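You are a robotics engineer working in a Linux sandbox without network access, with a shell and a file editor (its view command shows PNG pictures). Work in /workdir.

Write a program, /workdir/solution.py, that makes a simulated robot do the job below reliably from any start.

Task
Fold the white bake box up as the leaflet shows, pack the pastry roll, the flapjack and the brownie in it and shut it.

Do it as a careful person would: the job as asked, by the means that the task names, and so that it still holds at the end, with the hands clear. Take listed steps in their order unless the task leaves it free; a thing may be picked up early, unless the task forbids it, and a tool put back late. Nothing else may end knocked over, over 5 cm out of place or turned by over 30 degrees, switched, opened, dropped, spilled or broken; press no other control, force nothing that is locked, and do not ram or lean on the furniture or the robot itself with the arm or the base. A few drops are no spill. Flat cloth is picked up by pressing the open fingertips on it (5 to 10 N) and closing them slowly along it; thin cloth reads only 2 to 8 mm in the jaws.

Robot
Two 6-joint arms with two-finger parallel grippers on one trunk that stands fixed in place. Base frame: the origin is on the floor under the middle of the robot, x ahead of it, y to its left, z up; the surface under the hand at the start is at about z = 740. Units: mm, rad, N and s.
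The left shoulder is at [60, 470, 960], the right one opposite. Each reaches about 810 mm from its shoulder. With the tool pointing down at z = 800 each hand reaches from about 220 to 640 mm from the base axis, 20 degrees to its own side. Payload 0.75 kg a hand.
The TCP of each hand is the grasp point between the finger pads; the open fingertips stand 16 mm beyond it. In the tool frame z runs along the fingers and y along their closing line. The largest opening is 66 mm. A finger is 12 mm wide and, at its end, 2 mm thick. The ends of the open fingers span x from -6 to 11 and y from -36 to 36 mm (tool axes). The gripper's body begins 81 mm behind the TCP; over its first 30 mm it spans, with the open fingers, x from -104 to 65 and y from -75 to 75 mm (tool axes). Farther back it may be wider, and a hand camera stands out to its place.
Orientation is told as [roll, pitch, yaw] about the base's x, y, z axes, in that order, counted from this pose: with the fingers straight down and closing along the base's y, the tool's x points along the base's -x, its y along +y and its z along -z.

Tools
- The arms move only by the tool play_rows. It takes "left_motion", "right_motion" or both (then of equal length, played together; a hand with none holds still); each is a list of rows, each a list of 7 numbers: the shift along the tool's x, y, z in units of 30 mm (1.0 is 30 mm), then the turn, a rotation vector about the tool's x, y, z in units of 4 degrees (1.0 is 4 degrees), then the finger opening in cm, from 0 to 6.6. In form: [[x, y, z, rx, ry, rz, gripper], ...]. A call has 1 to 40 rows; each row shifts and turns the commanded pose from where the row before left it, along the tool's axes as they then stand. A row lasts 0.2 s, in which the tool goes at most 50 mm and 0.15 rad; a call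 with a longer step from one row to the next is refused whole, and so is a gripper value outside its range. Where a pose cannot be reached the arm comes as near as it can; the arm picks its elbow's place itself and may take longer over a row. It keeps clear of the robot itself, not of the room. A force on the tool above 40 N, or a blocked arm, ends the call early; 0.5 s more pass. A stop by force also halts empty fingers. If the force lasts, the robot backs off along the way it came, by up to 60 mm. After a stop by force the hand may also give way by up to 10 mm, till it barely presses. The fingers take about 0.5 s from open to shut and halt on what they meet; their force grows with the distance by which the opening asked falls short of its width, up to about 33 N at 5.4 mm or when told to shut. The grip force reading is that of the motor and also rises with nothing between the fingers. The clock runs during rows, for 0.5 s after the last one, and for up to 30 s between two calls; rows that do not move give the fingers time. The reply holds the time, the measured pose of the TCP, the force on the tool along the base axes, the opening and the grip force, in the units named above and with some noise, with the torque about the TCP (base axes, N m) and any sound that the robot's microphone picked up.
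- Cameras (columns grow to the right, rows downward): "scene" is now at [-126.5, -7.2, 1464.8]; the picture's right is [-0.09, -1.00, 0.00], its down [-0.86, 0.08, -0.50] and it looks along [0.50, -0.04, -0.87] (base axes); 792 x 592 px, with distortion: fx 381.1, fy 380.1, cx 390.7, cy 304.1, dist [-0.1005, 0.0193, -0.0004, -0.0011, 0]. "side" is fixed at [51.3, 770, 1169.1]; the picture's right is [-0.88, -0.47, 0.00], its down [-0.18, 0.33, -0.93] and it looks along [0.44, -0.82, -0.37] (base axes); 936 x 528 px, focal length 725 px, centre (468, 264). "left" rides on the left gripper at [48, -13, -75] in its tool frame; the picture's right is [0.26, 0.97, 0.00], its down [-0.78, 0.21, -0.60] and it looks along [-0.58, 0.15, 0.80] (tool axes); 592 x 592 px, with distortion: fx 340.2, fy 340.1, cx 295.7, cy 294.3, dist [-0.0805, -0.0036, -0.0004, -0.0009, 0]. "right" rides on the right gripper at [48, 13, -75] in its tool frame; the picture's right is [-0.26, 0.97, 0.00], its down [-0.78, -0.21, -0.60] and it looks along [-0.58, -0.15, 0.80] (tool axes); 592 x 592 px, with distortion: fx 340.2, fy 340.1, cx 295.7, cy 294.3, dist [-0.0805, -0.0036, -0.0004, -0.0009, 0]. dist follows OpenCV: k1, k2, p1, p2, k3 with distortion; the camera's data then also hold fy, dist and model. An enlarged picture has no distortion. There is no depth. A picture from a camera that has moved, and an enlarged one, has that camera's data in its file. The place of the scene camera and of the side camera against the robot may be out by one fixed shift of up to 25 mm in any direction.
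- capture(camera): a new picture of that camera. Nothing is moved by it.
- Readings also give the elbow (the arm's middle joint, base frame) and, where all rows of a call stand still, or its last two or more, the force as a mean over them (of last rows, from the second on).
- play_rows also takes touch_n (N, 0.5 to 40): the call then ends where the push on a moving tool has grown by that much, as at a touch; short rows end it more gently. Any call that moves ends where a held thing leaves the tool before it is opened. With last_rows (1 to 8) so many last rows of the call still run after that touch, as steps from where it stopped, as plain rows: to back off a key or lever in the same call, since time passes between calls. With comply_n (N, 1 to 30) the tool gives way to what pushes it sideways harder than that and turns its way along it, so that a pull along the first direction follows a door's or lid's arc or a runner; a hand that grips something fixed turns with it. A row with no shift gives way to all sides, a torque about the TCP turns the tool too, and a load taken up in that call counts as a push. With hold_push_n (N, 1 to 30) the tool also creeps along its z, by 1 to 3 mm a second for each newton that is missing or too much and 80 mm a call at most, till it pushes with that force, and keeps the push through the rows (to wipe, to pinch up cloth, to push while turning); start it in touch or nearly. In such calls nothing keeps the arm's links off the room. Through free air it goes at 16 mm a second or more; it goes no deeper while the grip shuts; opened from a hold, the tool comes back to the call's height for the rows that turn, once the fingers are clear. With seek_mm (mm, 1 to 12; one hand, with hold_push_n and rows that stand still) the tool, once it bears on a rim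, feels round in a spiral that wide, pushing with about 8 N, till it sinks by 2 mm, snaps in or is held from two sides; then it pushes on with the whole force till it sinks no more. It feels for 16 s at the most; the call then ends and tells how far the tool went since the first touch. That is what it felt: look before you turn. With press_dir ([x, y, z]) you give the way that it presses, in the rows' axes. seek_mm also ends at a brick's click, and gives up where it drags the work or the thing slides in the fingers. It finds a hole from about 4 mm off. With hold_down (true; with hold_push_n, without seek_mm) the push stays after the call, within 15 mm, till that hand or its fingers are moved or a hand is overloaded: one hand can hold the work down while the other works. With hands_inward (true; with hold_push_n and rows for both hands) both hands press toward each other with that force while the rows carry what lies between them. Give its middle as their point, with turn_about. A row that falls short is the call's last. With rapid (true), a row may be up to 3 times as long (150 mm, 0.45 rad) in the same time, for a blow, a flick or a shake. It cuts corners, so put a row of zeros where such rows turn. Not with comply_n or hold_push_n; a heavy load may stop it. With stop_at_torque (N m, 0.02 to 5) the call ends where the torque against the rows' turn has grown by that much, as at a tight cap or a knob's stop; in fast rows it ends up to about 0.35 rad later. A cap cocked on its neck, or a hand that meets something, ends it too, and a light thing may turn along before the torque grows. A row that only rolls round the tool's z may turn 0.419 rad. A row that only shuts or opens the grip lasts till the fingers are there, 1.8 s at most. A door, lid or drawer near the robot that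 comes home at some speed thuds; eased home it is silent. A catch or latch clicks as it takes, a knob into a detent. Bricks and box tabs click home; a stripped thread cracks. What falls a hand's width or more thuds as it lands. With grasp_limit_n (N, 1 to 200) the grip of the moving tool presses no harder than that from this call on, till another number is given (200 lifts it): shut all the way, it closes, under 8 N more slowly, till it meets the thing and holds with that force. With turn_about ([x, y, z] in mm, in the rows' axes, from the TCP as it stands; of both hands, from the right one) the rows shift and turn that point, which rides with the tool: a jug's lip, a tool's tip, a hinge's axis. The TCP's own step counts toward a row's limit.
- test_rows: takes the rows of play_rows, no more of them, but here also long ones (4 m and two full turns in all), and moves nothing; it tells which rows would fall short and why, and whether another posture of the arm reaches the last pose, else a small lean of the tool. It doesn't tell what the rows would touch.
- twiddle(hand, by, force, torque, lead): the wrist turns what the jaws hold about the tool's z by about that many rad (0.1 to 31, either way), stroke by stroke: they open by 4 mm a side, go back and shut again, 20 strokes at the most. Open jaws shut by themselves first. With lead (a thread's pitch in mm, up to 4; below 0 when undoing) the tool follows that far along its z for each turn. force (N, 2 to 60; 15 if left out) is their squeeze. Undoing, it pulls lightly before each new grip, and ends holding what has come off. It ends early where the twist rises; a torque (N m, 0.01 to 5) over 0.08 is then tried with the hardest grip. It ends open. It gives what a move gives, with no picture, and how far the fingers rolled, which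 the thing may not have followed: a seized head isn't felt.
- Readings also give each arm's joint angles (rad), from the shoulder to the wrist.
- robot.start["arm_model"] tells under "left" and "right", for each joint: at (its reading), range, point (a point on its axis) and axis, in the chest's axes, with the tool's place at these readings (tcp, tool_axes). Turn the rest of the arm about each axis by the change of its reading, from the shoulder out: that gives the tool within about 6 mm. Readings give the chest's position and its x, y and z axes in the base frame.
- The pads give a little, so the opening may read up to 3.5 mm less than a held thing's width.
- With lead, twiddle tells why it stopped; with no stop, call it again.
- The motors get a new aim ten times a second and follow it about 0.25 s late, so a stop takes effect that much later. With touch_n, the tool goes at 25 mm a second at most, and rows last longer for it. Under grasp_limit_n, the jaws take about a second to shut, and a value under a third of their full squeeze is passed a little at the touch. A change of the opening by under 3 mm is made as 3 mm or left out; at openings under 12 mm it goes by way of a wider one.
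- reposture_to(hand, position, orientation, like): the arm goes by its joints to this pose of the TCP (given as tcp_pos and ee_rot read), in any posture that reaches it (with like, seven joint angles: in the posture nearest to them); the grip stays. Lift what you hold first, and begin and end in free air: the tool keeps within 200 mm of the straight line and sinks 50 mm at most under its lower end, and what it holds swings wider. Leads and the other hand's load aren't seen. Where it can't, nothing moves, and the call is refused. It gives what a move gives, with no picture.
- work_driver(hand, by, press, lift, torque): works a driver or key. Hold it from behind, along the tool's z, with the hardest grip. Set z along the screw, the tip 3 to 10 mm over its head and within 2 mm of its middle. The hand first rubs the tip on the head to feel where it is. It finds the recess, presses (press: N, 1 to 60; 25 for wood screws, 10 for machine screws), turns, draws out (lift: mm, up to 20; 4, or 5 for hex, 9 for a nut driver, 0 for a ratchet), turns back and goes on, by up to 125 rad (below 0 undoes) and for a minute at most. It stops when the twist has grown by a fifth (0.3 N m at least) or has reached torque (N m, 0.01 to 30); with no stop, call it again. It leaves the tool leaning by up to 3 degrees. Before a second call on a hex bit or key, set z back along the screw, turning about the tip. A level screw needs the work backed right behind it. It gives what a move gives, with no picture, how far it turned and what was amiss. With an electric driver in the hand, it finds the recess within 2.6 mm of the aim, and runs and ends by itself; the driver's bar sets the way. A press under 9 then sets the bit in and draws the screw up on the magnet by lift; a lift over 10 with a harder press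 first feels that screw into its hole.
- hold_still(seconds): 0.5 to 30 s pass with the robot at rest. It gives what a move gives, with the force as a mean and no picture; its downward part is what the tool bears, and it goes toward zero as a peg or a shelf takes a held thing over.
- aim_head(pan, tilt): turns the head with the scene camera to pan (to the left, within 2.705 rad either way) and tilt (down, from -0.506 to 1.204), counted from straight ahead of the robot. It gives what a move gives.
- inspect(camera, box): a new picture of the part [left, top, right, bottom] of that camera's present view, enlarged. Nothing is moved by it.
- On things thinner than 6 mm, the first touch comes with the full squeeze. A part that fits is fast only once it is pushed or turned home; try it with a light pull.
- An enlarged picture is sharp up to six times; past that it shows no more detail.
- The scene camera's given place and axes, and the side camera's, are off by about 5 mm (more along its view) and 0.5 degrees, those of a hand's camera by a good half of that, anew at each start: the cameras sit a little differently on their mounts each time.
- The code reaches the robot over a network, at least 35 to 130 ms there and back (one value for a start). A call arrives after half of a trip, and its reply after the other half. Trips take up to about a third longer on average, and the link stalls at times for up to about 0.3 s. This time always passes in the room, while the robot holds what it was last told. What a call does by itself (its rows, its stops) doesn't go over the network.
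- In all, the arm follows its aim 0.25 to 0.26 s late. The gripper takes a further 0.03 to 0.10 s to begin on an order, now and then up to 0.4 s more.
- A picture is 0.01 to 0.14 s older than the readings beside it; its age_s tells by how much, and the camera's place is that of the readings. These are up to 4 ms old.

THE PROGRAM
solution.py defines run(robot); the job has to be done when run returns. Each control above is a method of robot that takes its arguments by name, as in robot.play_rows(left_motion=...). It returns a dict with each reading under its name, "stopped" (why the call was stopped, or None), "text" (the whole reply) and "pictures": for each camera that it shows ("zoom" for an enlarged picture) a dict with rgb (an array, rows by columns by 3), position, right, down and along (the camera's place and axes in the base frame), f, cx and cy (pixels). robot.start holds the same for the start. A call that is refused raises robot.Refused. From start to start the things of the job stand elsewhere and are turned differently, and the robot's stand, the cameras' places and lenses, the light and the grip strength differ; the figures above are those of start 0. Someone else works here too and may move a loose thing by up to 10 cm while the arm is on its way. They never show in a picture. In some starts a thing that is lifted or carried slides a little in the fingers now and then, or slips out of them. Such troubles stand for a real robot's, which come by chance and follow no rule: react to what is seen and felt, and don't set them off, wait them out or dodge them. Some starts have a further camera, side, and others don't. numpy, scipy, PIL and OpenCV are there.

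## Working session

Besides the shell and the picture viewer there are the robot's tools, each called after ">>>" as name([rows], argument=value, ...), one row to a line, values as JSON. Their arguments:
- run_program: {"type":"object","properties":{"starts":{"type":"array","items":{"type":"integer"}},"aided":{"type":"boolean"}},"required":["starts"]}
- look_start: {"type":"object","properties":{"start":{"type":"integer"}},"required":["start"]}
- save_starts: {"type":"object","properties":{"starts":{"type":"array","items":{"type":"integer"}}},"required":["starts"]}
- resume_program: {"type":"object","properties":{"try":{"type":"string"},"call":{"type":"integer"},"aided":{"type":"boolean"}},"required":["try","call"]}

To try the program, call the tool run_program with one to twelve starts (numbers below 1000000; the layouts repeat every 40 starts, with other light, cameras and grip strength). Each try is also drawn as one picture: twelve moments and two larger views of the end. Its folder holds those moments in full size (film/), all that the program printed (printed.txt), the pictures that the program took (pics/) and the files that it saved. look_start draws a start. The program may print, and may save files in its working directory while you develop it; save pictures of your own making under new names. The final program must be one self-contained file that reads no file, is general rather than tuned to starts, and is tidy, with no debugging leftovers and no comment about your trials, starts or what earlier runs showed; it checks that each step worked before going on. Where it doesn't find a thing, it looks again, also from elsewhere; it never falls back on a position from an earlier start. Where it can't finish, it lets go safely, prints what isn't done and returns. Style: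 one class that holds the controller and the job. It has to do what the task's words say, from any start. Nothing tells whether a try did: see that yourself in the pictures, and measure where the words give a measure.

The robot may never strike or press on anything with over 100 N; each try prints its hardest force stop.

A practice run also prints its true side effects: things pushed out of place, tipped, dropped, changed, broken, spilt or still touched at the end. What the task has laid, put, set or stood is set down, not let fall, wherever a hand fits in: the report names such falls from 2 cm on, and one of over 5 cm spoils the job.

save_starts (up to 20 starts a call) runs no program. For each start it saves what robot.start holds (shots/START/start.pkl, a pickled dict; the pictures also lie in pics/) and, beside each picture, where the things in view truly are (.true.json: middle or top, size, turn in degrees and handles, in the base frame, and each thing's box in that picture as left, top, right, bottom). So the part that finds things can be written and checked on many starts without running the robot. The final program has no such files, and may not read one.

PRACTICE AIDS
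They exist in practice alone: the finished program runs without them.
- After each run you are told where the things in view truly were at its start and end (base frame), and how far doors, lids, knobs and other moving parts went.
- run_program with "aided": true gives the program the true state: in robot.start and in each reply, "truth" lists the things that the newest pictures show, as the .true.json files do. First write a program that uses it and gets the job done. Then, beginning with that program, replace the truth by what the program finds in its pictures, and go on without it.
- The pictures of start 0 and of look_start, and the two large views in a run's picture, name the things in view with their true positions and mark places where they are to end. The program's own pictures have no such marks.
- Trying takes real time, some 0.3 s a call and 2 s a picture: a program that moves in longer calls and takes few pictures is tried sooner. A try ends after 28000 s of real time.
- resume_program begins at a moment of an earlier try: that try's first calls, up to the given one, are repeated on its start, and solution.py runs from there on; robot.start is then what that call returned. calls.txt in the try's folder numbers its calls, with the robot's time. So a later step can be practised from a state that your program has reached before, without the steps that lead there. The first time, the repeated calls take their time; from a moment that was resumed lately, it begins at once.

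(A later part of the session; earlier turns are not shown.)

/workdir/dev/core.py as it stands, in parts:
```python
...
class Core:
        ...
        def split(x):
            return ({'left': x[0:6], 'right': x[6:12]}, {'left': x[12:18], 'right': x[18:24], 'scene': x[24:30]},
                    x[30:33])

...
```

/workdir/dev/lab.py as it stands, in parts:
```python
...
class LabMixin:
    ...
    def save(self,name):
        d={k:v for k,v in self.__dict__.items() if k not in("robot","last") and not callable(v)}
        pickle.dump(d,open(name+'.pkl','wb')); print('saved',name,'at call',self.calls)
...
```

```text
pressing no harder, as stopped in row 1 (right hand): the force on the tool passed its limit at 40 N (the readings are from after the stop); the commanded pose is now the measured one
done: lock the front wall
done: fold the right wing
done: fold the left wing
done: fold the flap
done: raise the back wall
done: pack the pastry roll
done: pack the flapjack
done: pack the brownie
done: shut the lid

start 176: the program ran to its end; ended at 2125 s after 891 calls; force stops 1, the hardest at 40 N; side effects: none; picture: runs/105_start176/film.png
truly, at the start (base frame, mm): white bake box middle [400.0, -53.0, 741.0], turned -178.0 degrees; pastry roll middle [580.0, 286.0, 758.0], turned -76.0 degrees; white bake box inside top [400.0, -55.0, 743.0], turned -178.0 degrees; flapjack middle [506.0, 273.0, 755.0], turned -85.0 degrees; brownie middle [429.0, 260.0, 756.0], turned -72.0 degrees; white bake box right side middle [283.0, -56.0, 741.0], turned to 0.0 degrees (shut 90.0, open 0.0); white bake box right back ear middle [286.0, -156.0, 741.0], turned to 0.0 degrees (shut 90.0, open 0.0); white bake box right front ear middle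 [280.0, 43.0, 741.0], turned to -0.0 degrees (shut 90.0, open 0.0); white bake box back wall middle [403.0, -153.0, 741.0], turned to -0.0 degrees (shut 90.0, open 0.0); white bake box front wall middle [397.0, 47.0, 741.0], turned to -0.0 degrees (shut 90.0, open 0.0); white bake box wall top middle [396.0, 75.0, 741.0], turned to -0.0 degrees (shut 90.0, open 0.0); white bake box right lid wing middle [299.0, -253.0, 741.0], turned to 0.0 degrees (shut 90.0, open 0.0); white bake box inner wall middle [396.0, 104.0, 741.0], turned to -0.0 degrees (shut 90.0, open 0.0); white bake box lid middle [405.0, -247.0, 741.0], turned to 0.0 degrees (shut 90.0, open 0.0); white bake box left side middle [517.0, -50.0, 741.0], turned to 0.0 degrees (shut 90.0, open 0.0); white bake box left back ear middle [520.0, -149.0, 741.0], turned to 0.0 degrees (shut 90.0, open 0.0)
truly, at the end (base frame, mm): white bake box middle [367.0, -140.0, 741.0], turned -163.0 degrees; pastry roll middle [313.0, -162.0, 757.0], turned -65.0 degrees; white bake box inside top [367.0, -142.0, 743.0], turned -163.0 degrees; flapjack middle [424.0, -125.0, 754.0], turned -76.0 degrees; brownie middle [374.0, -152.0, 755.0], turned -72.0 degrees; orange t-shirt middle [534.0, 604.0, 775.0], its own corners (two of the hem, then the upper outer ends) [[594.0, 628.0, 741.0], [543.0, 581.0, 741.0], [428.0, 615.0, 741.0], [510.0, 643.0, 741.0]], the middle of its top edge [518.0, 625.0, 817.0], 17% lying open; lens cloth middle [487.0, -726.0, 756.0], its own corners [[459.0, -652.0, 741.0], [467.0, -733.0, 741.0], [551.0, -842.0, 741.0], [429.0, -752.0, 741.0]], 24% lying open; baking sheet middle [506.0, 273.0, 744.0], turned -80.0 degrees; white bake box right back ear middle [327.0, -226.0, 767.0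], turned to 89.5 degrees (shut 90.0, open 0.0); white bake box back wall middle [389.0, -212.0, 767.0], turned to 87.9 degrees (shut 90.0, open 0.0); white bake box right lid wing middle [285.0, -169.0, 774.0], turned to 90.9 degrees (shut 90.0, open 0.0); white bake box right side middle [279.0, -167.0, 767.0], turned to 89.2 degrees (shut 90.0, open 0.0); white bake box left back ear middle [448.0, -190.0, 767.0], turned to 89.5 degrees (shut 90.0, open 0.0)
truly, parts that move: white bake box right side turns from 90 (shut) to 0 (open) degrees: 0 at the start, 0 to 136.9 on the way, 89.2 at the end; white bake box right back ear turns from 90 (shut) to 0 (open) degrees: 0 at the start, -3.3 to 152.1 on the way, 89.5 at the end; white bake box right front ear turns from 90 (shut) to 0 (open) degrees: -0 at the start, -3.2 to 142.5 on the way, 89.6 at the end; white bake box back wall turns from 90 (shut) to 0 (open) degrees: -0 at the start, -0.8 to 90.5 on the way, 87.9 at the end; white bake box front wall turns from 90 (shut) to 0 (open) degrees: -0 at the start, -1.1 to 97.8 on the way, 89.4 at the end; white bake box wall top turns from 90 (shut) to 0 (open) degrees: -0 at the start, -0.4 to 97.2 on the way, 88.8 at the end; white bake box right lid wing turns from 90 (shut) to 0 (open) degrees: 0 at the start, 0 to 157.5 on the way, 90.9 at the end; white bake box inner wall turns from 90 (shut) to 0 (open) degrees: -0 at the start, -0 to 108.8 on the way, 90.4 at the end
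done: find the flat box
done: measure the right arm
done: draw the box near
done: fold up the nearer side
done: turn the box square
done: measure both arms
done: fold up the other side
done: fold in the right ears
done: fold in the left ears
done: raise the front wall
done: lock the front wall
done: fold the right wing
done: fold the left wing
done: fold the flap
trying again, as stopped in row 1 (left hand): the force on the tool passed its limit at 40 N (the readings are from after the stop); the commanded pose is now the measured one
done: raise the back wall
done: pack the pastry roll
done: pack the flapjack
done: pack the brownie
done: shut the lid

start 177: the program ran to its end; ended at 2146 s after 934 calls; force stops 0; side effects: none; picture: runs/105_start177/film.png
truly, at the start (base frame, mm): white bake box middle [505.0, -278.0, 741.0], turned -167.0 degrees; pastry roll middle [438.0, 204.0, 758.0], turned -5.0 degrees; white bake box inside top [506.0, -280.0, 743.0], turned -167.0 degrees; flapjack middle [426.0, 130.0, 755.0], turned -14.0 degrees; brownie middle [413.0, 53.0, 756.0], turned -1.0 degrees; white bake box right front ear middle [369.0, -207.0, 741.0], turned to -0.0 degrees (shut 90.0, open 0.0); white bake box right side middle [391.0, -304.0, 741.0], turned to 0.0 degrees (shut 90.0, open 0.0); white bake box front wall middle [483.0, -181.0, 741.0], turned to -0.0 degrees (shut 90.0, open 0.0); white bake box wall top middle [476.0, -153.0, 741.0], turned to -0.0 degrees (shut 90.0, open 0.0); white bake box inner wall middle [470.0, -125.0, 741.0], turned to -0.0 degrees (shut 90.0, open 0.0); baking sheet middle [426.0, 130.0, 744.0], turned -9.0 degrees; white bake box right back ear middle [413.0, -401.0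, 741.0], turned to 0.0 degrees (shut 90.0, open 0.0); white bake box back wall middle [527.0, -376.0, 741.0], turned to -0.0 degrees (shut 90.0, open 0.0); white bake box left front ear middle [597.0, -155.0, 741.0], turned to -0.0 degrees (shut 90.0, open 0.0); white bake box left side middle [619.0, -252.0, 741.0], turned to 0.0 degrees (shut 90.0, open 0.0); white bake box right lid wing middle [445.0, -494.0, 741.0], turned to 0.0 degrees (shut 90.0, open 0.0)
truly, at the end (base frame, mm): white bake box middle [371.0, -133.0, 741.0], turned -162.0 degrees; pastry roll middle [315.0, -154.0, 757.0], turned -69.0 degrees; white bake box inside top [371.0, -134.0, 743.0], turned -162.0 degrees; flapjack middle [423.0, -120.0, 754.0], turned -73.0 degrees; brownie middle [375.0, -145.0, 755.0], turned 17.0 degrees; orange t-shirt middle [634.0, 404.0, 775.0], its own corners (two of the hem, then the upper outer ends) [[694.0, 428.0, 741.0], [643.0, 381.0, 741.0], [528.0, 415.0, 741.0], [610.0, 443.0, 741.0]], the middle of its top edge [618.0, 425.0, 817.0], 17% lying open; white bake box right back ear middle [332.0, -220.0, 767.0], turned to 89.4 degrees (shut 90.0, open 0.0); white bake box back wall middle [394.0, -204.0, 767.0], turned to 87.8 degrees (shut 90.0, open 0.0); white bake box right lid wing middle [288.0, -163.0, 774.0], turned to 88.6 degrees (shut 90.0, open 0.0); baking sheet middle [426.0, 130.0, 744.0], turned -9.0 degrees; white bake box right side middle [283.0, -161.0, 767.0], turned to 89.2 degrees (shut 90.0, open 0.0)
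truly, parts that move: white bake box right front ear turns from 90 (shut) to 0 (open) degrees: -0 at the start, -8.4 to 141.2 on the way, 89.6 at the end; white bake box right side turns from 90 (shut) to 0 (open) degrees: 0 at the start, 0 to 140.3 on the way, 89.2 at the end; white bake box front wall turns from 90 (shut) to 0 (open) degrees: -0 at the start, -2.1 to 94.7 on the way, 89.4 at the end; white bake box wall top turns from 90 (shut) to 0 (open) degrees: -0 at the start, -0.4 to 97.2 on the way, 89.1 at the end; white bake box inner wall turns from 90 (shut) to 0 (open) degrees: -0 at the start, -0 to 109.5 on the way, 90.1 at the end; white bake box right back ear turns from 90 (shut) to 0 (open) degrees: 0 at the start, -8.7 to 152.8 on the way, 89.4 at the end; white bake box back wall turns from 90 (shut) to 0 (open) degrees: -0 at the start, -0.7 to 90.5 on the way, 87.8 at the end; white bake box left front ear turns from 90 (shut) to 0 (open) degrees: -0 at the start, -6.4 to 137.4 on the way, 89.6 at the end
done: find the flat box
done: measure the right arm
done: draw the box near
done: fold up the nearer side
done: turn the box square
done: measure both arms
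done: fold up the other side
done: fold in the right ears
done: fold in the left ears
done: raise the front wall
done: lock the front wall
done: fold the right wing
done: fold the left wing
done: fold the flap
done: raise the back wall
done: pack the pastry roll
done: pack the flapjack
done: pack the brownie
done: shut the lid

start 178: the program ran to its end; ended at 2071 s after 878 calls; force stops 0; side effects: none; picture: runs/105_start178/film.png
truly, at the start (base frame, mm): white bake box middle [405.0, -265.0, 741.0], turned 146.0 degrees; pastry roll middle [526.0, 140.0, 758.0], turned -61.0 degrees; white bake box inside top [404.0, -266.0, 743.0], turned 146.0 degrees; flapjack middle [458.0, 109.0, 755.0], turned -70.0 degrees; brownie middle [387.0, 76.0, 756.0], turned -57.0 degrees; baking sheet middle [458.0, 109.0, 744.0], turned -65.0 degrees; white bake box right side middle [307.0, -200.0, 741.0], turned to 0.0 degrees (shut 90.0, open 0.0); white bake box right front ear middle [363.0, -117.0, 741.0], turned to -0.0 degrees (shut 90.0, open 0.0); white bake box right back ear middle [252.0, -283.0, 741.0], turned to 0.0 degrees (shut 90.0, open 0.0); white bake box front wall middle [460.0, -182.0, 741.0], turned to -0.0 degrees (shut 90.0, open 0.0); white bake box wall top middle [476.0, -158.0, 741.0], turned to -0.0 degrees (shut 90.0, open 0.0); white bake box inner wall middle [492.0, -134.0, 741.0], turned to -0.0 degrees (shut 90.0, open 0.0); white bake box back wall middle [349.0, -348.0, 741.0], turned to -0.0 degrees (shut 90.0, open 0.0); white bake box right lid wing middle [207.0, -370.0, 741.0], turned to 0.0 degrees (shut 90.0, open 0.0); orange t-shirt middle [534.0, 404.0, 775.0], its own corners (two of the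 hem, then the upper outer ends) [[594.0, 428.0, 741.0], [543.0, 381.0, 741.0], [428.0, 415.0, 741.0], [510.0, 443.0, 741.0]], the middle of its top edge [518.0, 425.0, 817.0], 17% lying open; white bake box left side middle [502.0, -330.0, 741.0], turned to 0.0 degrees (shut 90.0, open 0.0)
truly, at the end (base frame, mm): white bake box middle [355.0, -147.0, 741.0], turned -164.0 degrees; pastry roll middle [300.0, -163.0, 757.0], turned -73.0 degrees; white bake box inside top [356.0, -149.0, 743.0], turned -164.0 degrees; flapjack middle [409.0, -134.0, 754.0], turned -74.0 degrees; brownie middle [357.0, -155.0, 755.0], turned -74.0 degrees; orange t-shirt middle [534.0, 404.0, 775.0], its own corners (two of the hem, then the upper outer ends) [[594.0, 428.0, 741.0], [543.0, 381.0, 741.0], [428.0, 415.0, 741.0], [510.0, 443.0, 741.0]], the middle of its top edge [518.0, 425.0, 817.0], 17% lying open; white bake box right back ear middle [313.0, -233.0, 767.0], turned to 89.4 degrees (shut 90.0, open 0.0); white bake box back wall middle [376.0, -220.0, 767.0], turned to 87.5 degrees (shut 90.0, open 0.0); white bake box right lid wing middle [273.0, -174.0, 773.0], turned to 90.5 degrees (shut 90.0, open 0.0); white bake box left back ear middle [435.0, -199.0, 767.0], turned to 89.4 degrees (shut 90.0, open 0.0); white bake box right side middle [267.0, -172.0, 767.0], turned to 89.2 degrees (shut 90.0, open 0.0)
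truly, parts that move: white bake box right side turns from 90 (shut) to 0 (open) degrees: 0 at the start, 0 to 140.1 on the way, 89.2 at the end; white bake box right front ear turns from 90 (shut) to 0 (open) degrees: -0 at the start, -8 to 143.1 on the way, 89.6 at the end; white bake box right back ear turns from 90 (shut) to 0 (open) degrees: 0 at the start, -8.3 to 152.2 on the way, 89.4 at the end; white bake box front wall turns from 90 (shut) to 0 (open) degrees: -0 at the start, -2.2 to 94.4 on the way, 89.4 at the end; white bake box wall top turns from 90 (shut) to 0 (open) degrees: -0 at the start, -0.3 to 97.1 on the way, 88.8 at the end; white bake box inner wall turns from 90 (shut) to 0 (open) degrees: -0 at the start, -0 to 108.7 on the way, 90.4 at the end; white bake box back wall turns from 90 (shut) to 0 (open) degrees: -0 at the start, -1.1 to 90.5 on the way, 87.5 at the end; white bake box right lid wing turns from 90 (shut) to 0 (open) degrees: 0 at the start, 0 to 152.5 on the way, 90.5 at the end
done: find the flat box
done: measure the right arm
done: draw the box near
done: fold up the nearer side
done: turn the box square
done: measure both arms
done: fold up the other side
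done: fold in the right ears
done: fold in the left ears
done: raise the front wall
done: lock the front wall
done: fold the right wing
done: fold the left wing
done: fold the flap
done: raise the back wall
done: pack the pastry roll
done: pack the flapjack
done: pack the brownie
done: shut the lid

start 179: the program ran to its end; ended at 2241 s after 1014 calls; force stops 0; side effects: none; picture: runs/105_start179/film.png
truly, at the start (base frame, mm): white bake box middle [395.0, -193.0, 741.0], turned -179.0 degrees; pastry roll middle [417.0, 202.0, 758.0], turned -29.0 degrees; white bake box inside top [395.0, -195.0, 743.0], turned -179.0 degrees; flapjack middle [376.0, 139.0, 755.0], turned -38.0 degrees; brownie middle [333.0, 74.0, 756.0], turned -25.0 degrees; white bake box front wall middle [393.0, -94.0, 741.0], turned to -0.0 degrees (shut 90.0, open 0.0); baking sheet middle [376.0, 139.0, 744.0], turned -33.0 degrees; white bake box right side middle [278.0, -196.0, 741.0], turned to 0.0 degrees (shut 90.0, open 0.0); white bake box back wall middle [397.0, -293.0, 741.0], turned to -0.0 degrees (shut 90.0, open 0.0); white bake box wall top middle [393.0, -65.0, 741.0], turned to -0.0 degrees (shut 90.0, open 0.0); white bake box right front ear middle [276.0, -96.0, 741.0], turned to -0.0 degrees (shut 90.0, open 0.0); white bake box left side middle [512.0, -191.0, 741.0], turned to 0.0 degrees (shut 90.0, open 0.0); white bake box inner wall middle [392.0, -36.0, 741.0], turned to -0.0 degrees (shut 90.0, open 0.0); white bake box right back ear middle [280.0, -295.0, 741.0], turned to 0.0 degrees (shut 90.0, open 0.0); white bake box left front ear middle [510.0, -91.0, 741.0], turned to -0.0 degrees (shut 90.0, open 0.0);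 white bake box left back ear middle [514.0, -291.0, 741.0], turned to 0.0 degrees (shut 90.0, open 0.0)
truly, at the end (base frame, mm): white bake box middle [363.0, -133.0, 741.0], turned -161.0 degrees; pastry roll middle [307.0, -154.0, 757.0], turned -64.0 degrees; white bake box inside top [364.0, -134.0, 743.0], turned -161.0 degrees; flapjack middle [419.0, -119.0, 754.0], turned -76.0 degrees; brownie middle [368.0, -144.0, 755.0], turned -71.0 degrees; orange t-shirt middle [534.0, 454.0, 775.0], its own corners (two of the hem, then the upper outer ends) [[594.0, 479.0, 741.0], [543.0, 431.0, 741.0], [428.0, 465.0, 741.0], [509.0, 493.0, 741.0]], the middle of its top edge [518.0, 475.0, 817.0], 17% lying open; white bake box right back ear middle [326.0, -220.0, 767.0], turned to 89.5 degrees (shut 90.0, open 0.0); white bake box back wall middle [387.0, -204.0, 767.0], turned to 87.5 degrees (shut 90.0, open 0.0); lens cloth middle [487.0, -876.0, 756.0], its own corners [[459.0, -801.0, 741.0], [468.0, -882.0, 741.0], [552.0, -992.0, 741.0], [429.0, -902.0, 741.0]], 24% lying open; baking sheet middle [376.0, 139.0, 744.0], turned -33.0 degrees; white bake box right lid wing middle [282.0, -164.0, 773.0], turned to 89.3 degrees (shut 90.0, open 0.0); white bake box right side middle [276.0, -162.0, 767.0], turned to 90.1 degrees (shut 90.0, open 0.0)
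truly, parts that move: white bake box front wall turns from 90 (shut) to 0 (open) degrees: -0 at the start, -0.9 to 93.4 on the way, 89.4 at the end; white bake box right side turns from 90 (shut) to 0 (open) degrees: 0 at the start, 0 to 140.6 on the way, 90.1 at the end; white bake box back wall turns from 90 (shut) to 0 (open) degrees: -0 at the start, -0.7 to 90.5 on the way, 87.5 at the end; white bake box wall top turns from 90 (shut) to 0 (open) degrees: -0 at the start, -0.5 to 97.3 on the way, 89.2 at the end; white bake box right front ear turns from 90 (shut) to 0 (open) degrees: -0 at the start, -9.1 to 141.9 on the way, 89.6 at the end; white bake box left side turns from 90 (shut) to 0 (open) degrees: 0 at the start, 0 to 142.5 on the way, 89.2 at the end; white bake box inner wall turns from 90 (shut) to 0 (open) degrees: -0 at the start, -1.4 to 109.2 on the way, 90 at the end; white bake box right back ear turns from 90 (shut) to 0 (open) degrees: 0 at the start, -9.4 to 152.9 on the way, 89.5 at the end
done: find the flat box
done: measure the right arm
done: draw the box near
done: fold up the nearer side
done: turn the box square
done: measure both arms
done: fold up the other side
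done: fold in the right ears
done: fold in the left ears
done: raise the front wall
done: lock the front wall
done: fold the right wing
done: fold the left wing
done: fold the flap
done: raise the back wall
done: pack the pastry roll
done: pack the flapjack
done: pack the brownie
done: shut the lid

start 180: the program ran to its end; ended at 2276 s after 1022 calls; force stops 0; side effects: none; picture: runs/105_start180/film.png
truly, at the start (base frame, mm): white bake box middle [393.0, -145.0, 741.0], turned 176.0 degrees; pastry roll middle [448.0, 216.0, 758.0], turned 140.0 degrees; white bake box inside top [393.0, -146.0, 743.0], turned 176.0 degrees; flapjack middle [501.0, 270.0, 755.0], turned 131.0 degrees; brownie middle [555.0, 326.0, 756.0], turned 144.0 degrees; white bake box right front ear middle [283.0, -37.0, 741.0], turned to -0.0 degrees (shut 90.0, open 0.0); white bake box right side middle [276.0, -137.0, 741.0], turned to 0.0 degrees (shut 90.0, open 0.0); baking sheet middle [501.0, 270.0, 744.0], turned 136.0 degrees; white bake box front wall middle [400.0, -45.0, 741.0], turned to -0.0 degrees (shut 90.0, open 0.0); white bake box wall top middle [402.0, -16.0, 741.0], turned to -0.0 degrees (shut 90.0, open 0.0); white bake box inner wall middle [404.0, 12.0, 741.0], turned to -0.0 degrees (shut 90.0, open 0.0); white bake box right back ear middle [270.0, -236.0, 741.0], turned to 0.0 degrees (shut 90.0, open 0.0); white bake box back wall middle [387.0, -244.0, 741.0], turned to -0.0 degrees (shut 90.0, open 0.0); white bake box left front ear middle [517.0, -53.0, 741.0], turned to -0.0 degrees (shut 90.0, open 0.0); white bake box left side middle [510.0, -153.0, 741.0], turned to 0.0 degrees (shut 90.0, open 0.0); white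 bake box right lid wing middle [274.0, -335.0, 741.0], turned to 0.0 degrees (shut 90.0, open 0.0)
truly, at the end (base frame, mm): white bake box middle [357.0, -138.0, 741.0], turned -163.0 degrees; pastry roll middle [303.0, -157.0, 757.0], turned 110.0 degrees; white bake box inside top [357.0, -140.0, 743.0], turned -163.0 degrees; flapjack middle [410.0, -124.0, 754.0], turned 107.0 degrees; brownie middle [361.0, -150.0, 755.0], turned 107.0 degrees; orange t-shirt middle [534.0, 554.0, 775.0], its own corners (two of the hem, then the upper outer ends) [[594.0, 578.0, 741.0], [543.0, 531.0, 741.0], [428.0, 565.0, 741.0], [510.0, 593.0, 741.0]], the middle of its top edge [518.0, 575.0, 817.0], 17% lying open; lens cloth middle [487.0, -776.0, 756.0], its own corners [[459.0, -702.0, 741.0], [467.0, -783.0, 741.0], [551.0, -892.0, 741.0], [429.0, -802.0, 741.0]], 24% lying open; baking sheet middle [501.0, 270.0, 744.0], turned 136.0 degrees; white bake box right back ear middle [317.0, -225.0, 767.0], turned to 89.4 degrees (shut 90.0, open 0.0); white bake box back wall middle [379.0, -210.0, 767.0], turned to 87.5 degrees (shut 90.0, open 0.0); white bake box right lid wing middle [275.0, -168.0, 772.0], turned to 90.2 degrees (shut 90.0, open 0.0); white bake box left back ear middle [438.0, -188.0, 767.0], turned to 89.4 degrees (shut 90.0, open 0.0); white bake box right side middle [269.0, -165.0, 767.0], turned to 89.3 degrees (shut 90.0, open 0.0)
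truly, parts that move: white bake box right front ear turns from 90 (shut) to 0 (open) degrees: -0 at the start, -10.2 to 142.8 on the way, 89.6 at the end; white bake box right side turns from 90 (shut) to 0 (open) degrees: 0 at the start, 0 to 141.1 on the way, 89.3 at the end; white bake box front wall turns from 90 (shut) to 0 (open) degrees: -0 at the start, -1.6 to 93.2 on the way, 89.4 at the end; white bake box wall top turns from 90 (shut) to 0 (open) degrees: -0 at the start, -0.5 to 96.8 on the way, 89.2 at the end; white bake box inner wall turns from 90 (shut) to 0 (open) degrees: -0 at the start, -1.1 to 108.8 on the way, 90 at the end; white bake box right back ear turns from 90 (shut) to 0 (open) degrees: 0 at the start, -10.4 to 152.5 on the way, 89.4 at the end; white bake box back wall turns from 90 (shut) to 0 (open) degrees: -0 at the start, -0.8 to 90.5 on the way, 87.5 at the end; white bake box left front ear turns from 90 (shut) to 0 (open) degrees: -0 at the start, -12.7 to 141 on the way, 89.6 at the end
done: find the flat box
done: measure the right arm
done: draw the box near
done: fold up the nearer side
done: turn the box square
done: measure both arms
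done: fold up the other side
done: fold in the right ears
done: fold in the left ears
done: raise the front wall
done: lock the front wall
done: fold the right wing
done: fold the left wing
done: fold the flap
done: raise the back wall
done: pack the pastry roll
done: pack the flapjack
done: pack the brownie
done: shut the lid

start 181: the program ran to its end; ended at 2409 s after 1024 calls; force stops 0; side effects: none; picture: runs/105_start181/film.png
truly, at the start (base frame, mm): white bake box middle [461.0, -171.0, 741.0], turned 177.0 degrees; pastry roll middle [465.0, 99.0, 758.0], turned -151.0 degrees; white bake box inside top [461.0, -173.0, 743.0], turned 177.0 degrees; flapjack middle [433.0, 167.0, 755.0], turned -160.0 degrees; brownie middle [400.0, 237.0, 756.0], turned -147.0 degrees; white bake box right side middle [344.0, -165.0, 741.0], turned to 0.0 degrees (shut 90.0, open 0.0); white bake box right front ear middle [349.0, -65.0, 741.0], turned to -0.0 degrees (shut 90.0, open 0.0); white bake box front wall middle [466.0, -71.0, 741.0], turned to -0.0 degrees (shut 90.0, open 0.0); white bake box right back ear middle [339.0, -264.0, 741.0], turned to 0.0 degrees (shut 90.0, open 0.0); white bake box back wall middle [456.0, -271.0, 741.0], turned to -0.0 degrees (shut 90.0, open 0.0); white bake box wall top middle [467.0, -43.0, 741.0], turned to -0.0 degrees (shut 90.0, open 0.0); white bake box inner wall middle [469.0, -14.0, 741.0], turned to -0.0 degrees (shut 90.0, open 0.0); baking sheet middle [433.0, 167.0, 744.0], turned -155.0 degrees; white bake box left side middle [578.0, -177.0, 741.0], turned to 0.0 degrees (shut 90.0, open 0.0); white bake box left front ear middle [583.0, -77.0, 741.0], turned to -0.0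 degrees (shut 90.0, open 0.0); white bake box right lid wing middle [345.0, -363.0, 741.0], turned to 0.0 degrees (shut 90.0, open 0.0)
truly, at the end (base frame, mm): white bake box middle [365.0, -142.0, 741.0], turned -164.0 degrees; pastry roll middle [311.0, -167.0, 757.0], turned 113.0 degrees; white bake box inside top [365.0, -144.0, 743.0], turned -164.0 degrees; flapjack middle [421.0, -135.0, 754.0], turned 103.0 degrees; brownie middle [368.0, -156.0, 755.0], turned -164.0 degrees; orange t-shirt middle [584.0, 454.0, 775.0], its own corners (two of the hem, then the upper outer ends) [[644.0, 478.0, 741.0], [593.0, 431.0, 741.0], [478.0, 465.0, 741.0], [560.0, 493.0, 741.0]], the middle of its top edge [568.0, 475.0, 817.0], 17% lying open; white bake box right back ear middle [324.0, -228.0, 767.0], turned to 89.4 degrees (shut 90.0, open 0.0); white bake box back wall middle [386.0, -214.0, 767.0], turned to 87.5 degrees (shut 90.0, open 0.0); baking sheet middle [433.0, 166.0, 744.0], turned -155.0 degrees; white bake box right lid wing middle [282.0, -170.0, 773.0], turned to 90.3 degrees (shut 90.0, open 0.0); white bake box right side middle [276.0, -168.0, 767.0], turned to 89.3 degrees (shut 90.0, open 0.0); white bake box left back ear middle [445.0, -192.0, 767.0], turned to 89.4 degrees (shut 90.0, open 0.0)
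truly, parts that move: white bake box right side turns from 90 (shut) to 0 (open) degrees: 0 at the start, 0 to 140.4 on the way, 89.3 at the end; white bake box right front ear turns from 90 (shut) to 0 (open) degrees: -0 at the start, -8.7 to 142.4 on the way, 89.6 at the end; white bake box front wall turns from 90 (shut) to 0 (open) degrees: -0 at the start, -1.3 to 94.3 on the way, 89.4 at the end; white bake box right back ear turns from 90 (shut) to 0 (open) degrees: 0 at the start, -9 to 152.5 on the way, 89.4 at the end; white bake box back wall turns from 90 (shut) to 0 (open) degrees: -0 at the start, -0.9 to 90.5 on the way, 87.5 at the end; white bake box wall top turns from 90 (shut) to 0 (open) degrees: -0 at the start, -0.5 to 96.4 on the way, 89 at the end; white bake box inner wall turns from 90 (shut) to 0 (open) degrees: -0 at the start, -1.1 to 110.1 on the way, 90.2 at the end; white bake box left side turns from 90 (shut) to 0 (open) degrees: 0 at the start, 0 to 140 on the way, 89.3 at the end
done: find the flat box
done: measure the right arm
done: draw the box near
done: fold up the nearer side
done: turn the box square
done: measure both arms
done: fold up the other side
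done: fold in the right ears
done: fold in the left ears
done: raise the front wall
done: lock the front wall
done: fold the right wing
done: fold the left wing
done: fold the flap
done: raise the back wall
done: pack the pastry roll
done: pack the flapjack
done: pack the brownie
done: shut the lid

start 182: the program ran to its end; ended at 2242 s after 975 calls; force stops 0; side effects: none; picture: runs/105_start182/film.png
truly, at the start (base frame, mm): white bake box middle [452.0, -207.0, 741.0], turned -177.0 degrees; pastry roll middle [402.0, 203.0, 758.0], turned 13.0 degrees; white bake box inside top [452.0, -208.0, 743.0], turned -177.0 degrees; flapjack middle [414.0, 129.0, 755.0], turned 4.0 degrees; brownie middle [426.0, 52.0, 756.0], turned 17.0 degrees; baking sheet middle [414.0, 129.0, 744.0], turned 9.0 degrees; white bake box right side middle [335.0, -213.0, 741.0], turned to 0.0 degrees (shut 90.0, open 0.0); white bake box right back ear middle [340.0, -312.0, 741.0], turned to 0.0 degrees (shut 90.0, open 0.0); white bake box inner wall middle [443.0, -50.0, 741.0], turned to -0.0 degrees (shut 90.0, open 0.0); white bake box right front ear middle [330.0, -113.0, 741.0], turned to -0.0 degrees (shut 90.0, open 0.0); white bake box back wall middle [457.0, -306.0, 741.0], turned to -0.0 degrees (shut 90.0, open 0.0); white bake box wall top middle [445.0, -78.0, 741.0], turned to -0.0 degrees (shut 90.0, open 0.0); white bake box front wall middle [447.0, -107.0, 741.0], turned to -0.0 degrees (shut 90.0, open 0.0); white bake box right lid wing middle [356.0, -409.0, 741.0], turned to 0.0 degrees (shut 90.0, open 0.0); white bake box lid middle [462.0, -401.0, 741.0], turned to 0.0 degrees (shut 90.0, open 0.0); white bake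 box left side middle [569.0, -200.0, 741.0], turned to 0.0 degrees (shut 90.0, open 0.0)
truly, at the end (base frame, mm): white bake box middle [363.0, -139.0, 741.0], turned -163.0 degrees; pastry roll middle [311.0, -161.0, 757.0], turned -72.0 degrees; white bake box inside top [363.0, -141.0, 743.0], turned -163.0 degrees; flapjack middle [419.0, -132.0, 754.0], turned -74.0 degrees; brownie middle [368.0, -150.0, 755.0], turned 16.0 degrees; orange t-shirt middle [584.0, 454.0, 775.0], its own corners (two of the hem, then the upper outer ends) [[644.0, 479.0, 741.0], [593.0, 431.0, 741.0], [478.0, 465.0, 741.0], [559.0, 493.0, 741.0]], the middle of its top edge [568.0, 475.0, 817.0], 17% lying open; white bake box right back ear middle [323.0, -226.0, 767.0], turned to 89.4 degrees (shut 90.0, open 0.0); white bake box back wall middle [385.0, -212.0, 767.0], turned to 87.5 degrees (shut 90.0, open 0.0); white bake box right lid wing middle [281.0, -168.0, 773.0], turned to 91.2 degrees (shut 90.0, open 0.0); baking sheet middle [414.0, 129.0, 744.0], turned 9.0 degrees; white bake box right side middle [275.0, -166.0, 767.0], turned to 89.3 degrees (shut 90.0, open 0.0); white bake box left back ear middle [444.0, -189.0, 767.0], turned to 89.4 degrees (shut 90.0, open 0.0)
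truly, parts that move: white bake box right side turns from 90 (shut) to 0 (open) degrees: 0 at the start, 0 to 141 on the way, 89.3 at the end; white bake box right back ear turns from 90 (shut) to 0 (open) degrees: 0 at the start, -10.2 to 152.2 on the way, 89.4 at the end; white bake box inner wall turns from 90 (shut) to 0 (open) degrees: -0 at the start, -0 to 109.6 on the way, 91.2 at the end; white bake box right front ear turns from 90 (shut) to 0 (open) degrees: -0 at the start, -10 to 141.5 on the way, 89.6 at the end; white bake box back wall turns from 90 (shut) to 0 (open) degrees: -0 at the start, -0.8 to 90.5 on the way, 87.5 at the end; white bake box wall top turns from 90 (shut) to 0 (open) degrees: -0 at the start, -0.5 to 96.1 on the way, 88 at the end; white bake box front wall turns from 90 (shut) to 0 (open) degrees: -0 at the start, -1 to 93.6 on the way, 89.4 at the end; white bake box right lid wing turns from 90 (shut) to 0 (open) degrees: 0 at the start, 0 to 154.2 on the way, 91.2 at the end
done: find the flat box
done: measure the right arm
done: draw the box near
done: fold up the nearer side
done: turn the box square
done: measure both arms
done: fold up the other side
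done: fold in the right ears
done: fold in the left ears
done: raise the front wall
done: lock the front wall
done: fold the right wing
done: fold the left wing
done: fold the flap
done: raise the back wall
done: pack the pastry roll
done: pack the flapjack
done: pack the brownie
done: shut the lid
```

```bash
cd /workdir && cmp solution.py dev/final_104.py && echo same && wc -l solution.py && python3 - <<'E'
import glob
from PIL import Image, ImageDraw
ims=[]
for s in range(171,183):
    f=sorted(glob.glob(f'runs/105_start{s}/pics/*_zoom.png'))
    if not f:
        print('none',s); continue
    im=Image.open(f[-1]).convert('RGB')
    im.thumbnail((480,400))
    d=ImageDraw.Draw(im); d.text((5,5),str(s),fill=(255,0,0))
    ims.append(im)
W=Image.new('RGB',(480*4,400*3),(0,0,0))
for i,im in enumerate(ims):
    W.paste(im,((i%4)*480,(i//4)*400))
W.save('pics/ends105.png')
print(len(ims))
E
```

```text
same
1911 solution.py
12
```

View /workdir/pics/ends105.png

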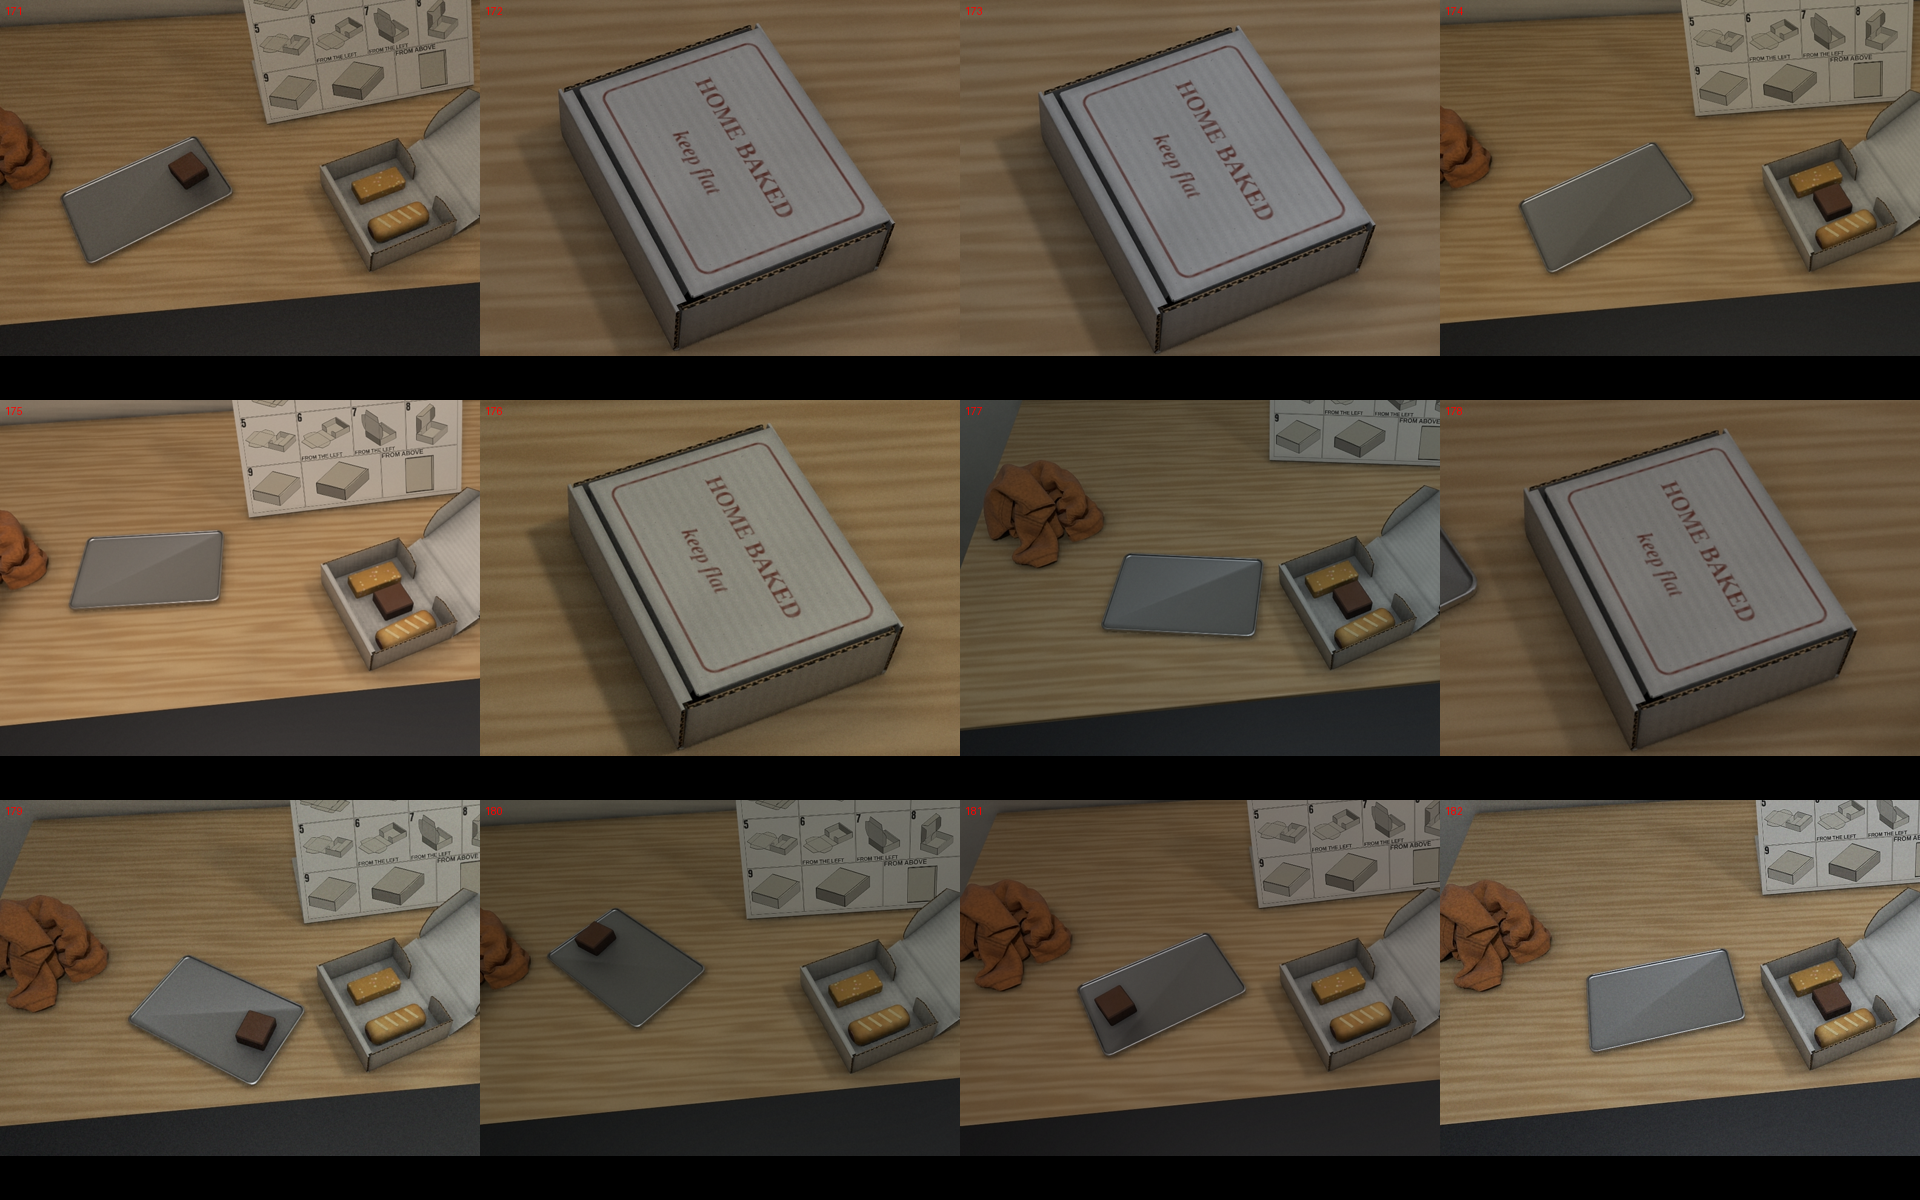

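```bash
cd /workdir && for s in $(seq 171 182); do d=runs/105_start$s; echo "== $s: $(ls $d/pics/*.png | wc -l) pics; by name: $(ls $d/pics/*_zoom.png | sort | tail -1 | xargs basename); by number: $(ls $d/pics | grep _zoom.png | sort -n | tail -1); last any: $(ls $d/pics | grep png | sort -n | tail -1); calls $(wc -l < $d/calls.txt)"; tail -n 2 $d/printed.txt | cut -c1-200; done; ls runs/105_start171 runs/105_start171/film
```

```text
== 171: 168 pics; by name: 997_zoom.png; by number: 1105_zoom.png; last any: 1105_zoom.png; calls 1039
done: pack the brownie
done: shut the lid
== 172: 147 pics; by name: 962_zoom.png; by number: 962_zoom.png; last any: 962_zoom.png; calls 898
done: pack the brownie
done: shut the lid
== 173: 151 pics; by name: 963_zoom.png; by number: 963_zoom.png; last any: 963_zoom.png; calls 898
done: pack the brownie
done: shut the lid
== 174: 161 pics; by name: 986_zoom.png; by number: 1052_zoom.png; last any: 1052_zoom.png; calls 985
done: pack the brownie
done: shut the lid
== 175: 158 pics; by name: 992_zoom.png; by number: 1059_zoom.png; last any: 1059_zoom.png; calls 994
done: pack the brownie
done: shut the lid
== 176: 146 pics; by name: 954_zoom.png; by number: 954_zoom.png; last any: 954_zoom.png; calls 891
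done: pack the brownie
done: shut the lid
== 177: 158 pics; by name: 955_zoom.png; by number: 1001_zoom.png; last any: 1001_zoom.png; calls 934
done: pack the brownie
done: shut the lid
== 178: 147 pics; by name: 939_zoom.png; by number: 939_zoom.png; last any: 939_zoom.png; calls 878
done: pack the brownie
done: shut the lid
== 179: 164 pics; by name: 974_zoom.png; by number: 1079_zoom.png; last any: 1079_zoom.png; calls 1014
done: pack the brownie
done: shut the lid
== 180: 165 pics; by name: 983_zoom.png; by number: 1087_zoom.png; last any: 1087_zoom.png; calls 1022
done: pack the brownie
done: shut the lid
== 181: 176 pics; by name: 990_zoom.png; by number: 1092_zoom.png; last any: 1092_zoom.png; calls 1024
done: pack the brownie
done: shut the lid
== 182: 164 pics; by name: 975_zoom.png; by number: 1039_zoom.png; last any: 1039_zoom.png; calls 975
done: pack the brownie
done: shut the lid
runs/105_start171:
calls.txt
film
film.png
pics
printed.txt
solution.py

runs/105_start171/film:
00_0s.png
01_57s.png
02_134s.png
03_223s.png
04_354s.png
05_553s.png
06_860s.png
07_1061s.png
08_1307s.png
09_1611s.png
10_1991s.png
11_2342s.png
```

```bash
cd /workdir && python3 - <<'E'
import glob,os
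from PIL import Image, ImageDraw
ims=[]
for s in range(171,183):
    f=sorted(glob.glob(f'runs/105_start{s}/pics/*_zoom.png'),key=lambda p:int(os.path.basename(p).split('_')[0]))
    im=Image.open(f[-1]).convert('RGB')
    im.thumbnail((480,400))
    d=ImageDraw.Draw(im); d.text((5,5),f"{s} {os.path.basename(f[-1])}",fill=(255,0,0))
    ims.append(im)
W=Image.new('RGB',(480*4,360*3),(0,0,0))
for i,im in enumerate(ims):
    W.paste(im,((i%4)*480,(i//4)*360))
W.save('pics/ends105b.png')
E
cmp solution.py runs/105_start171/solution.py && echo "same as tried"
```

```text
same as tried
```

View /workdir/pics/ends105b.png

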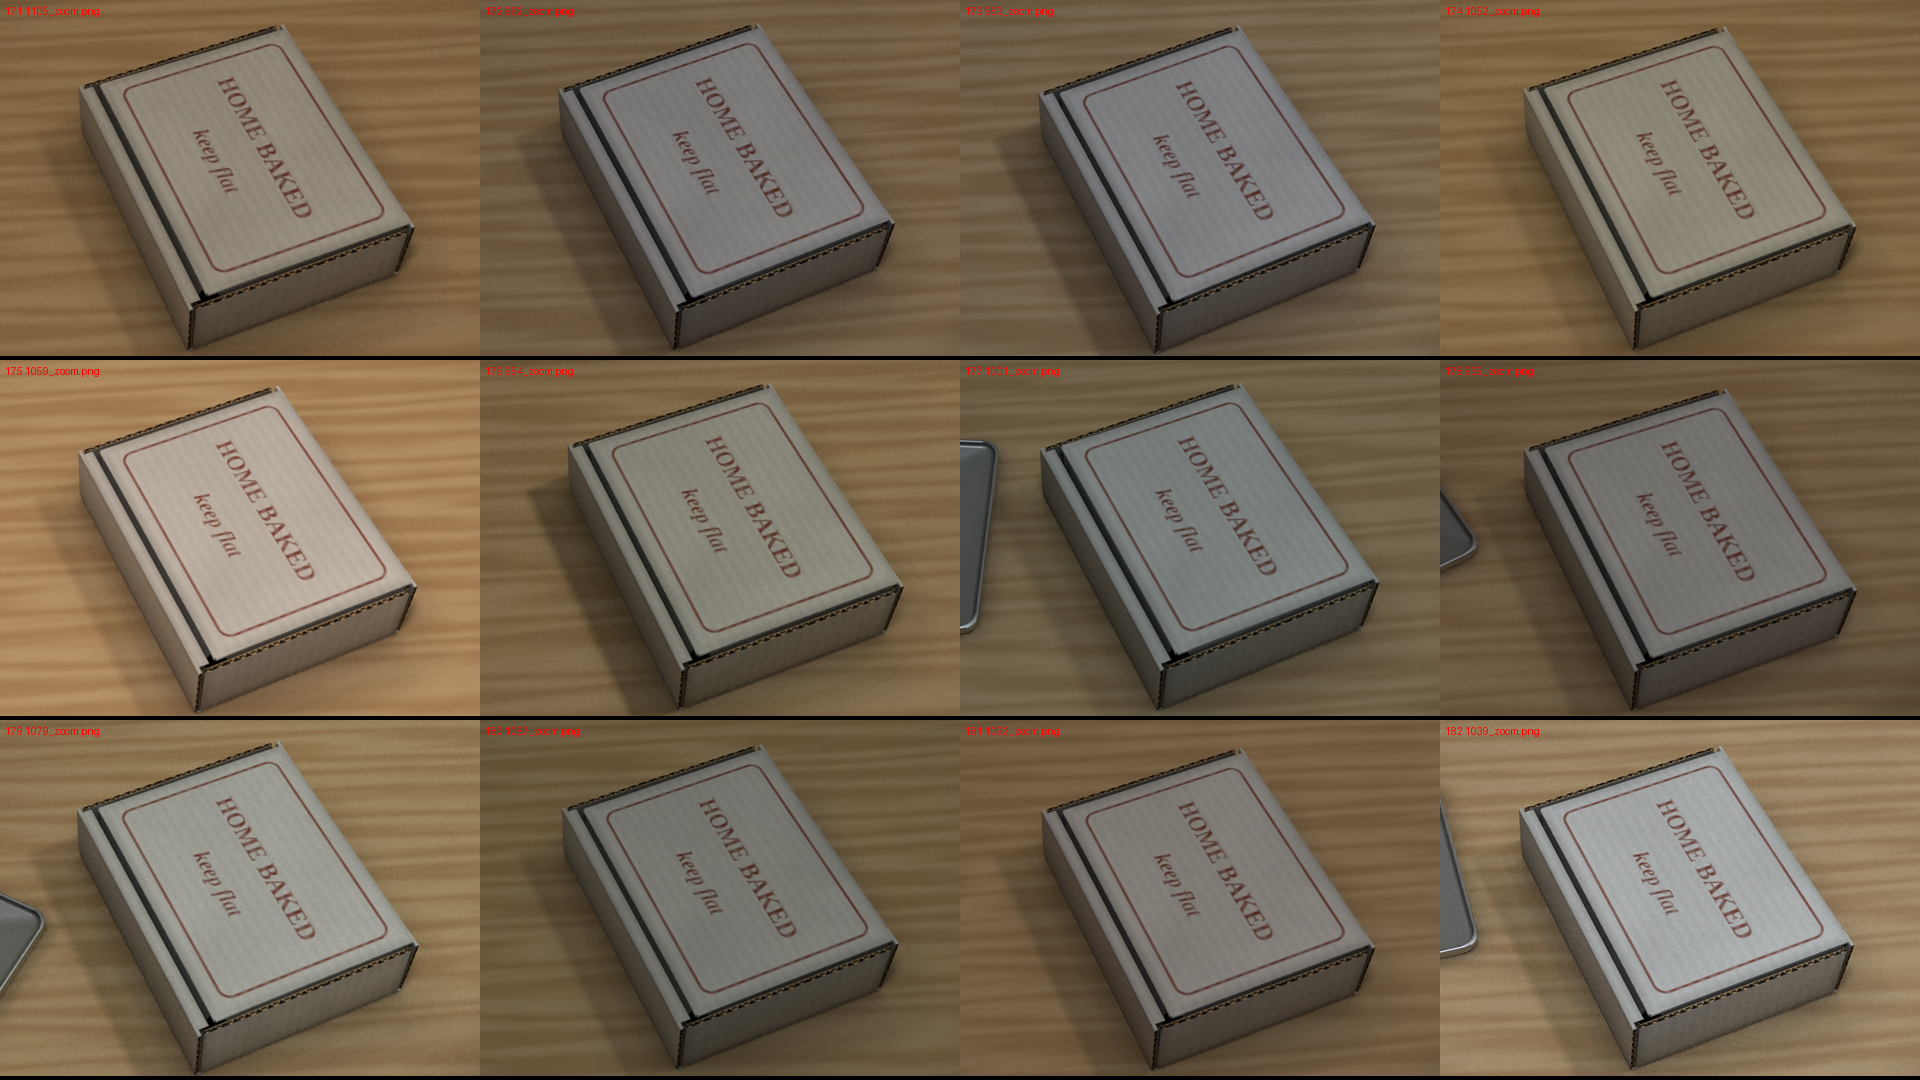

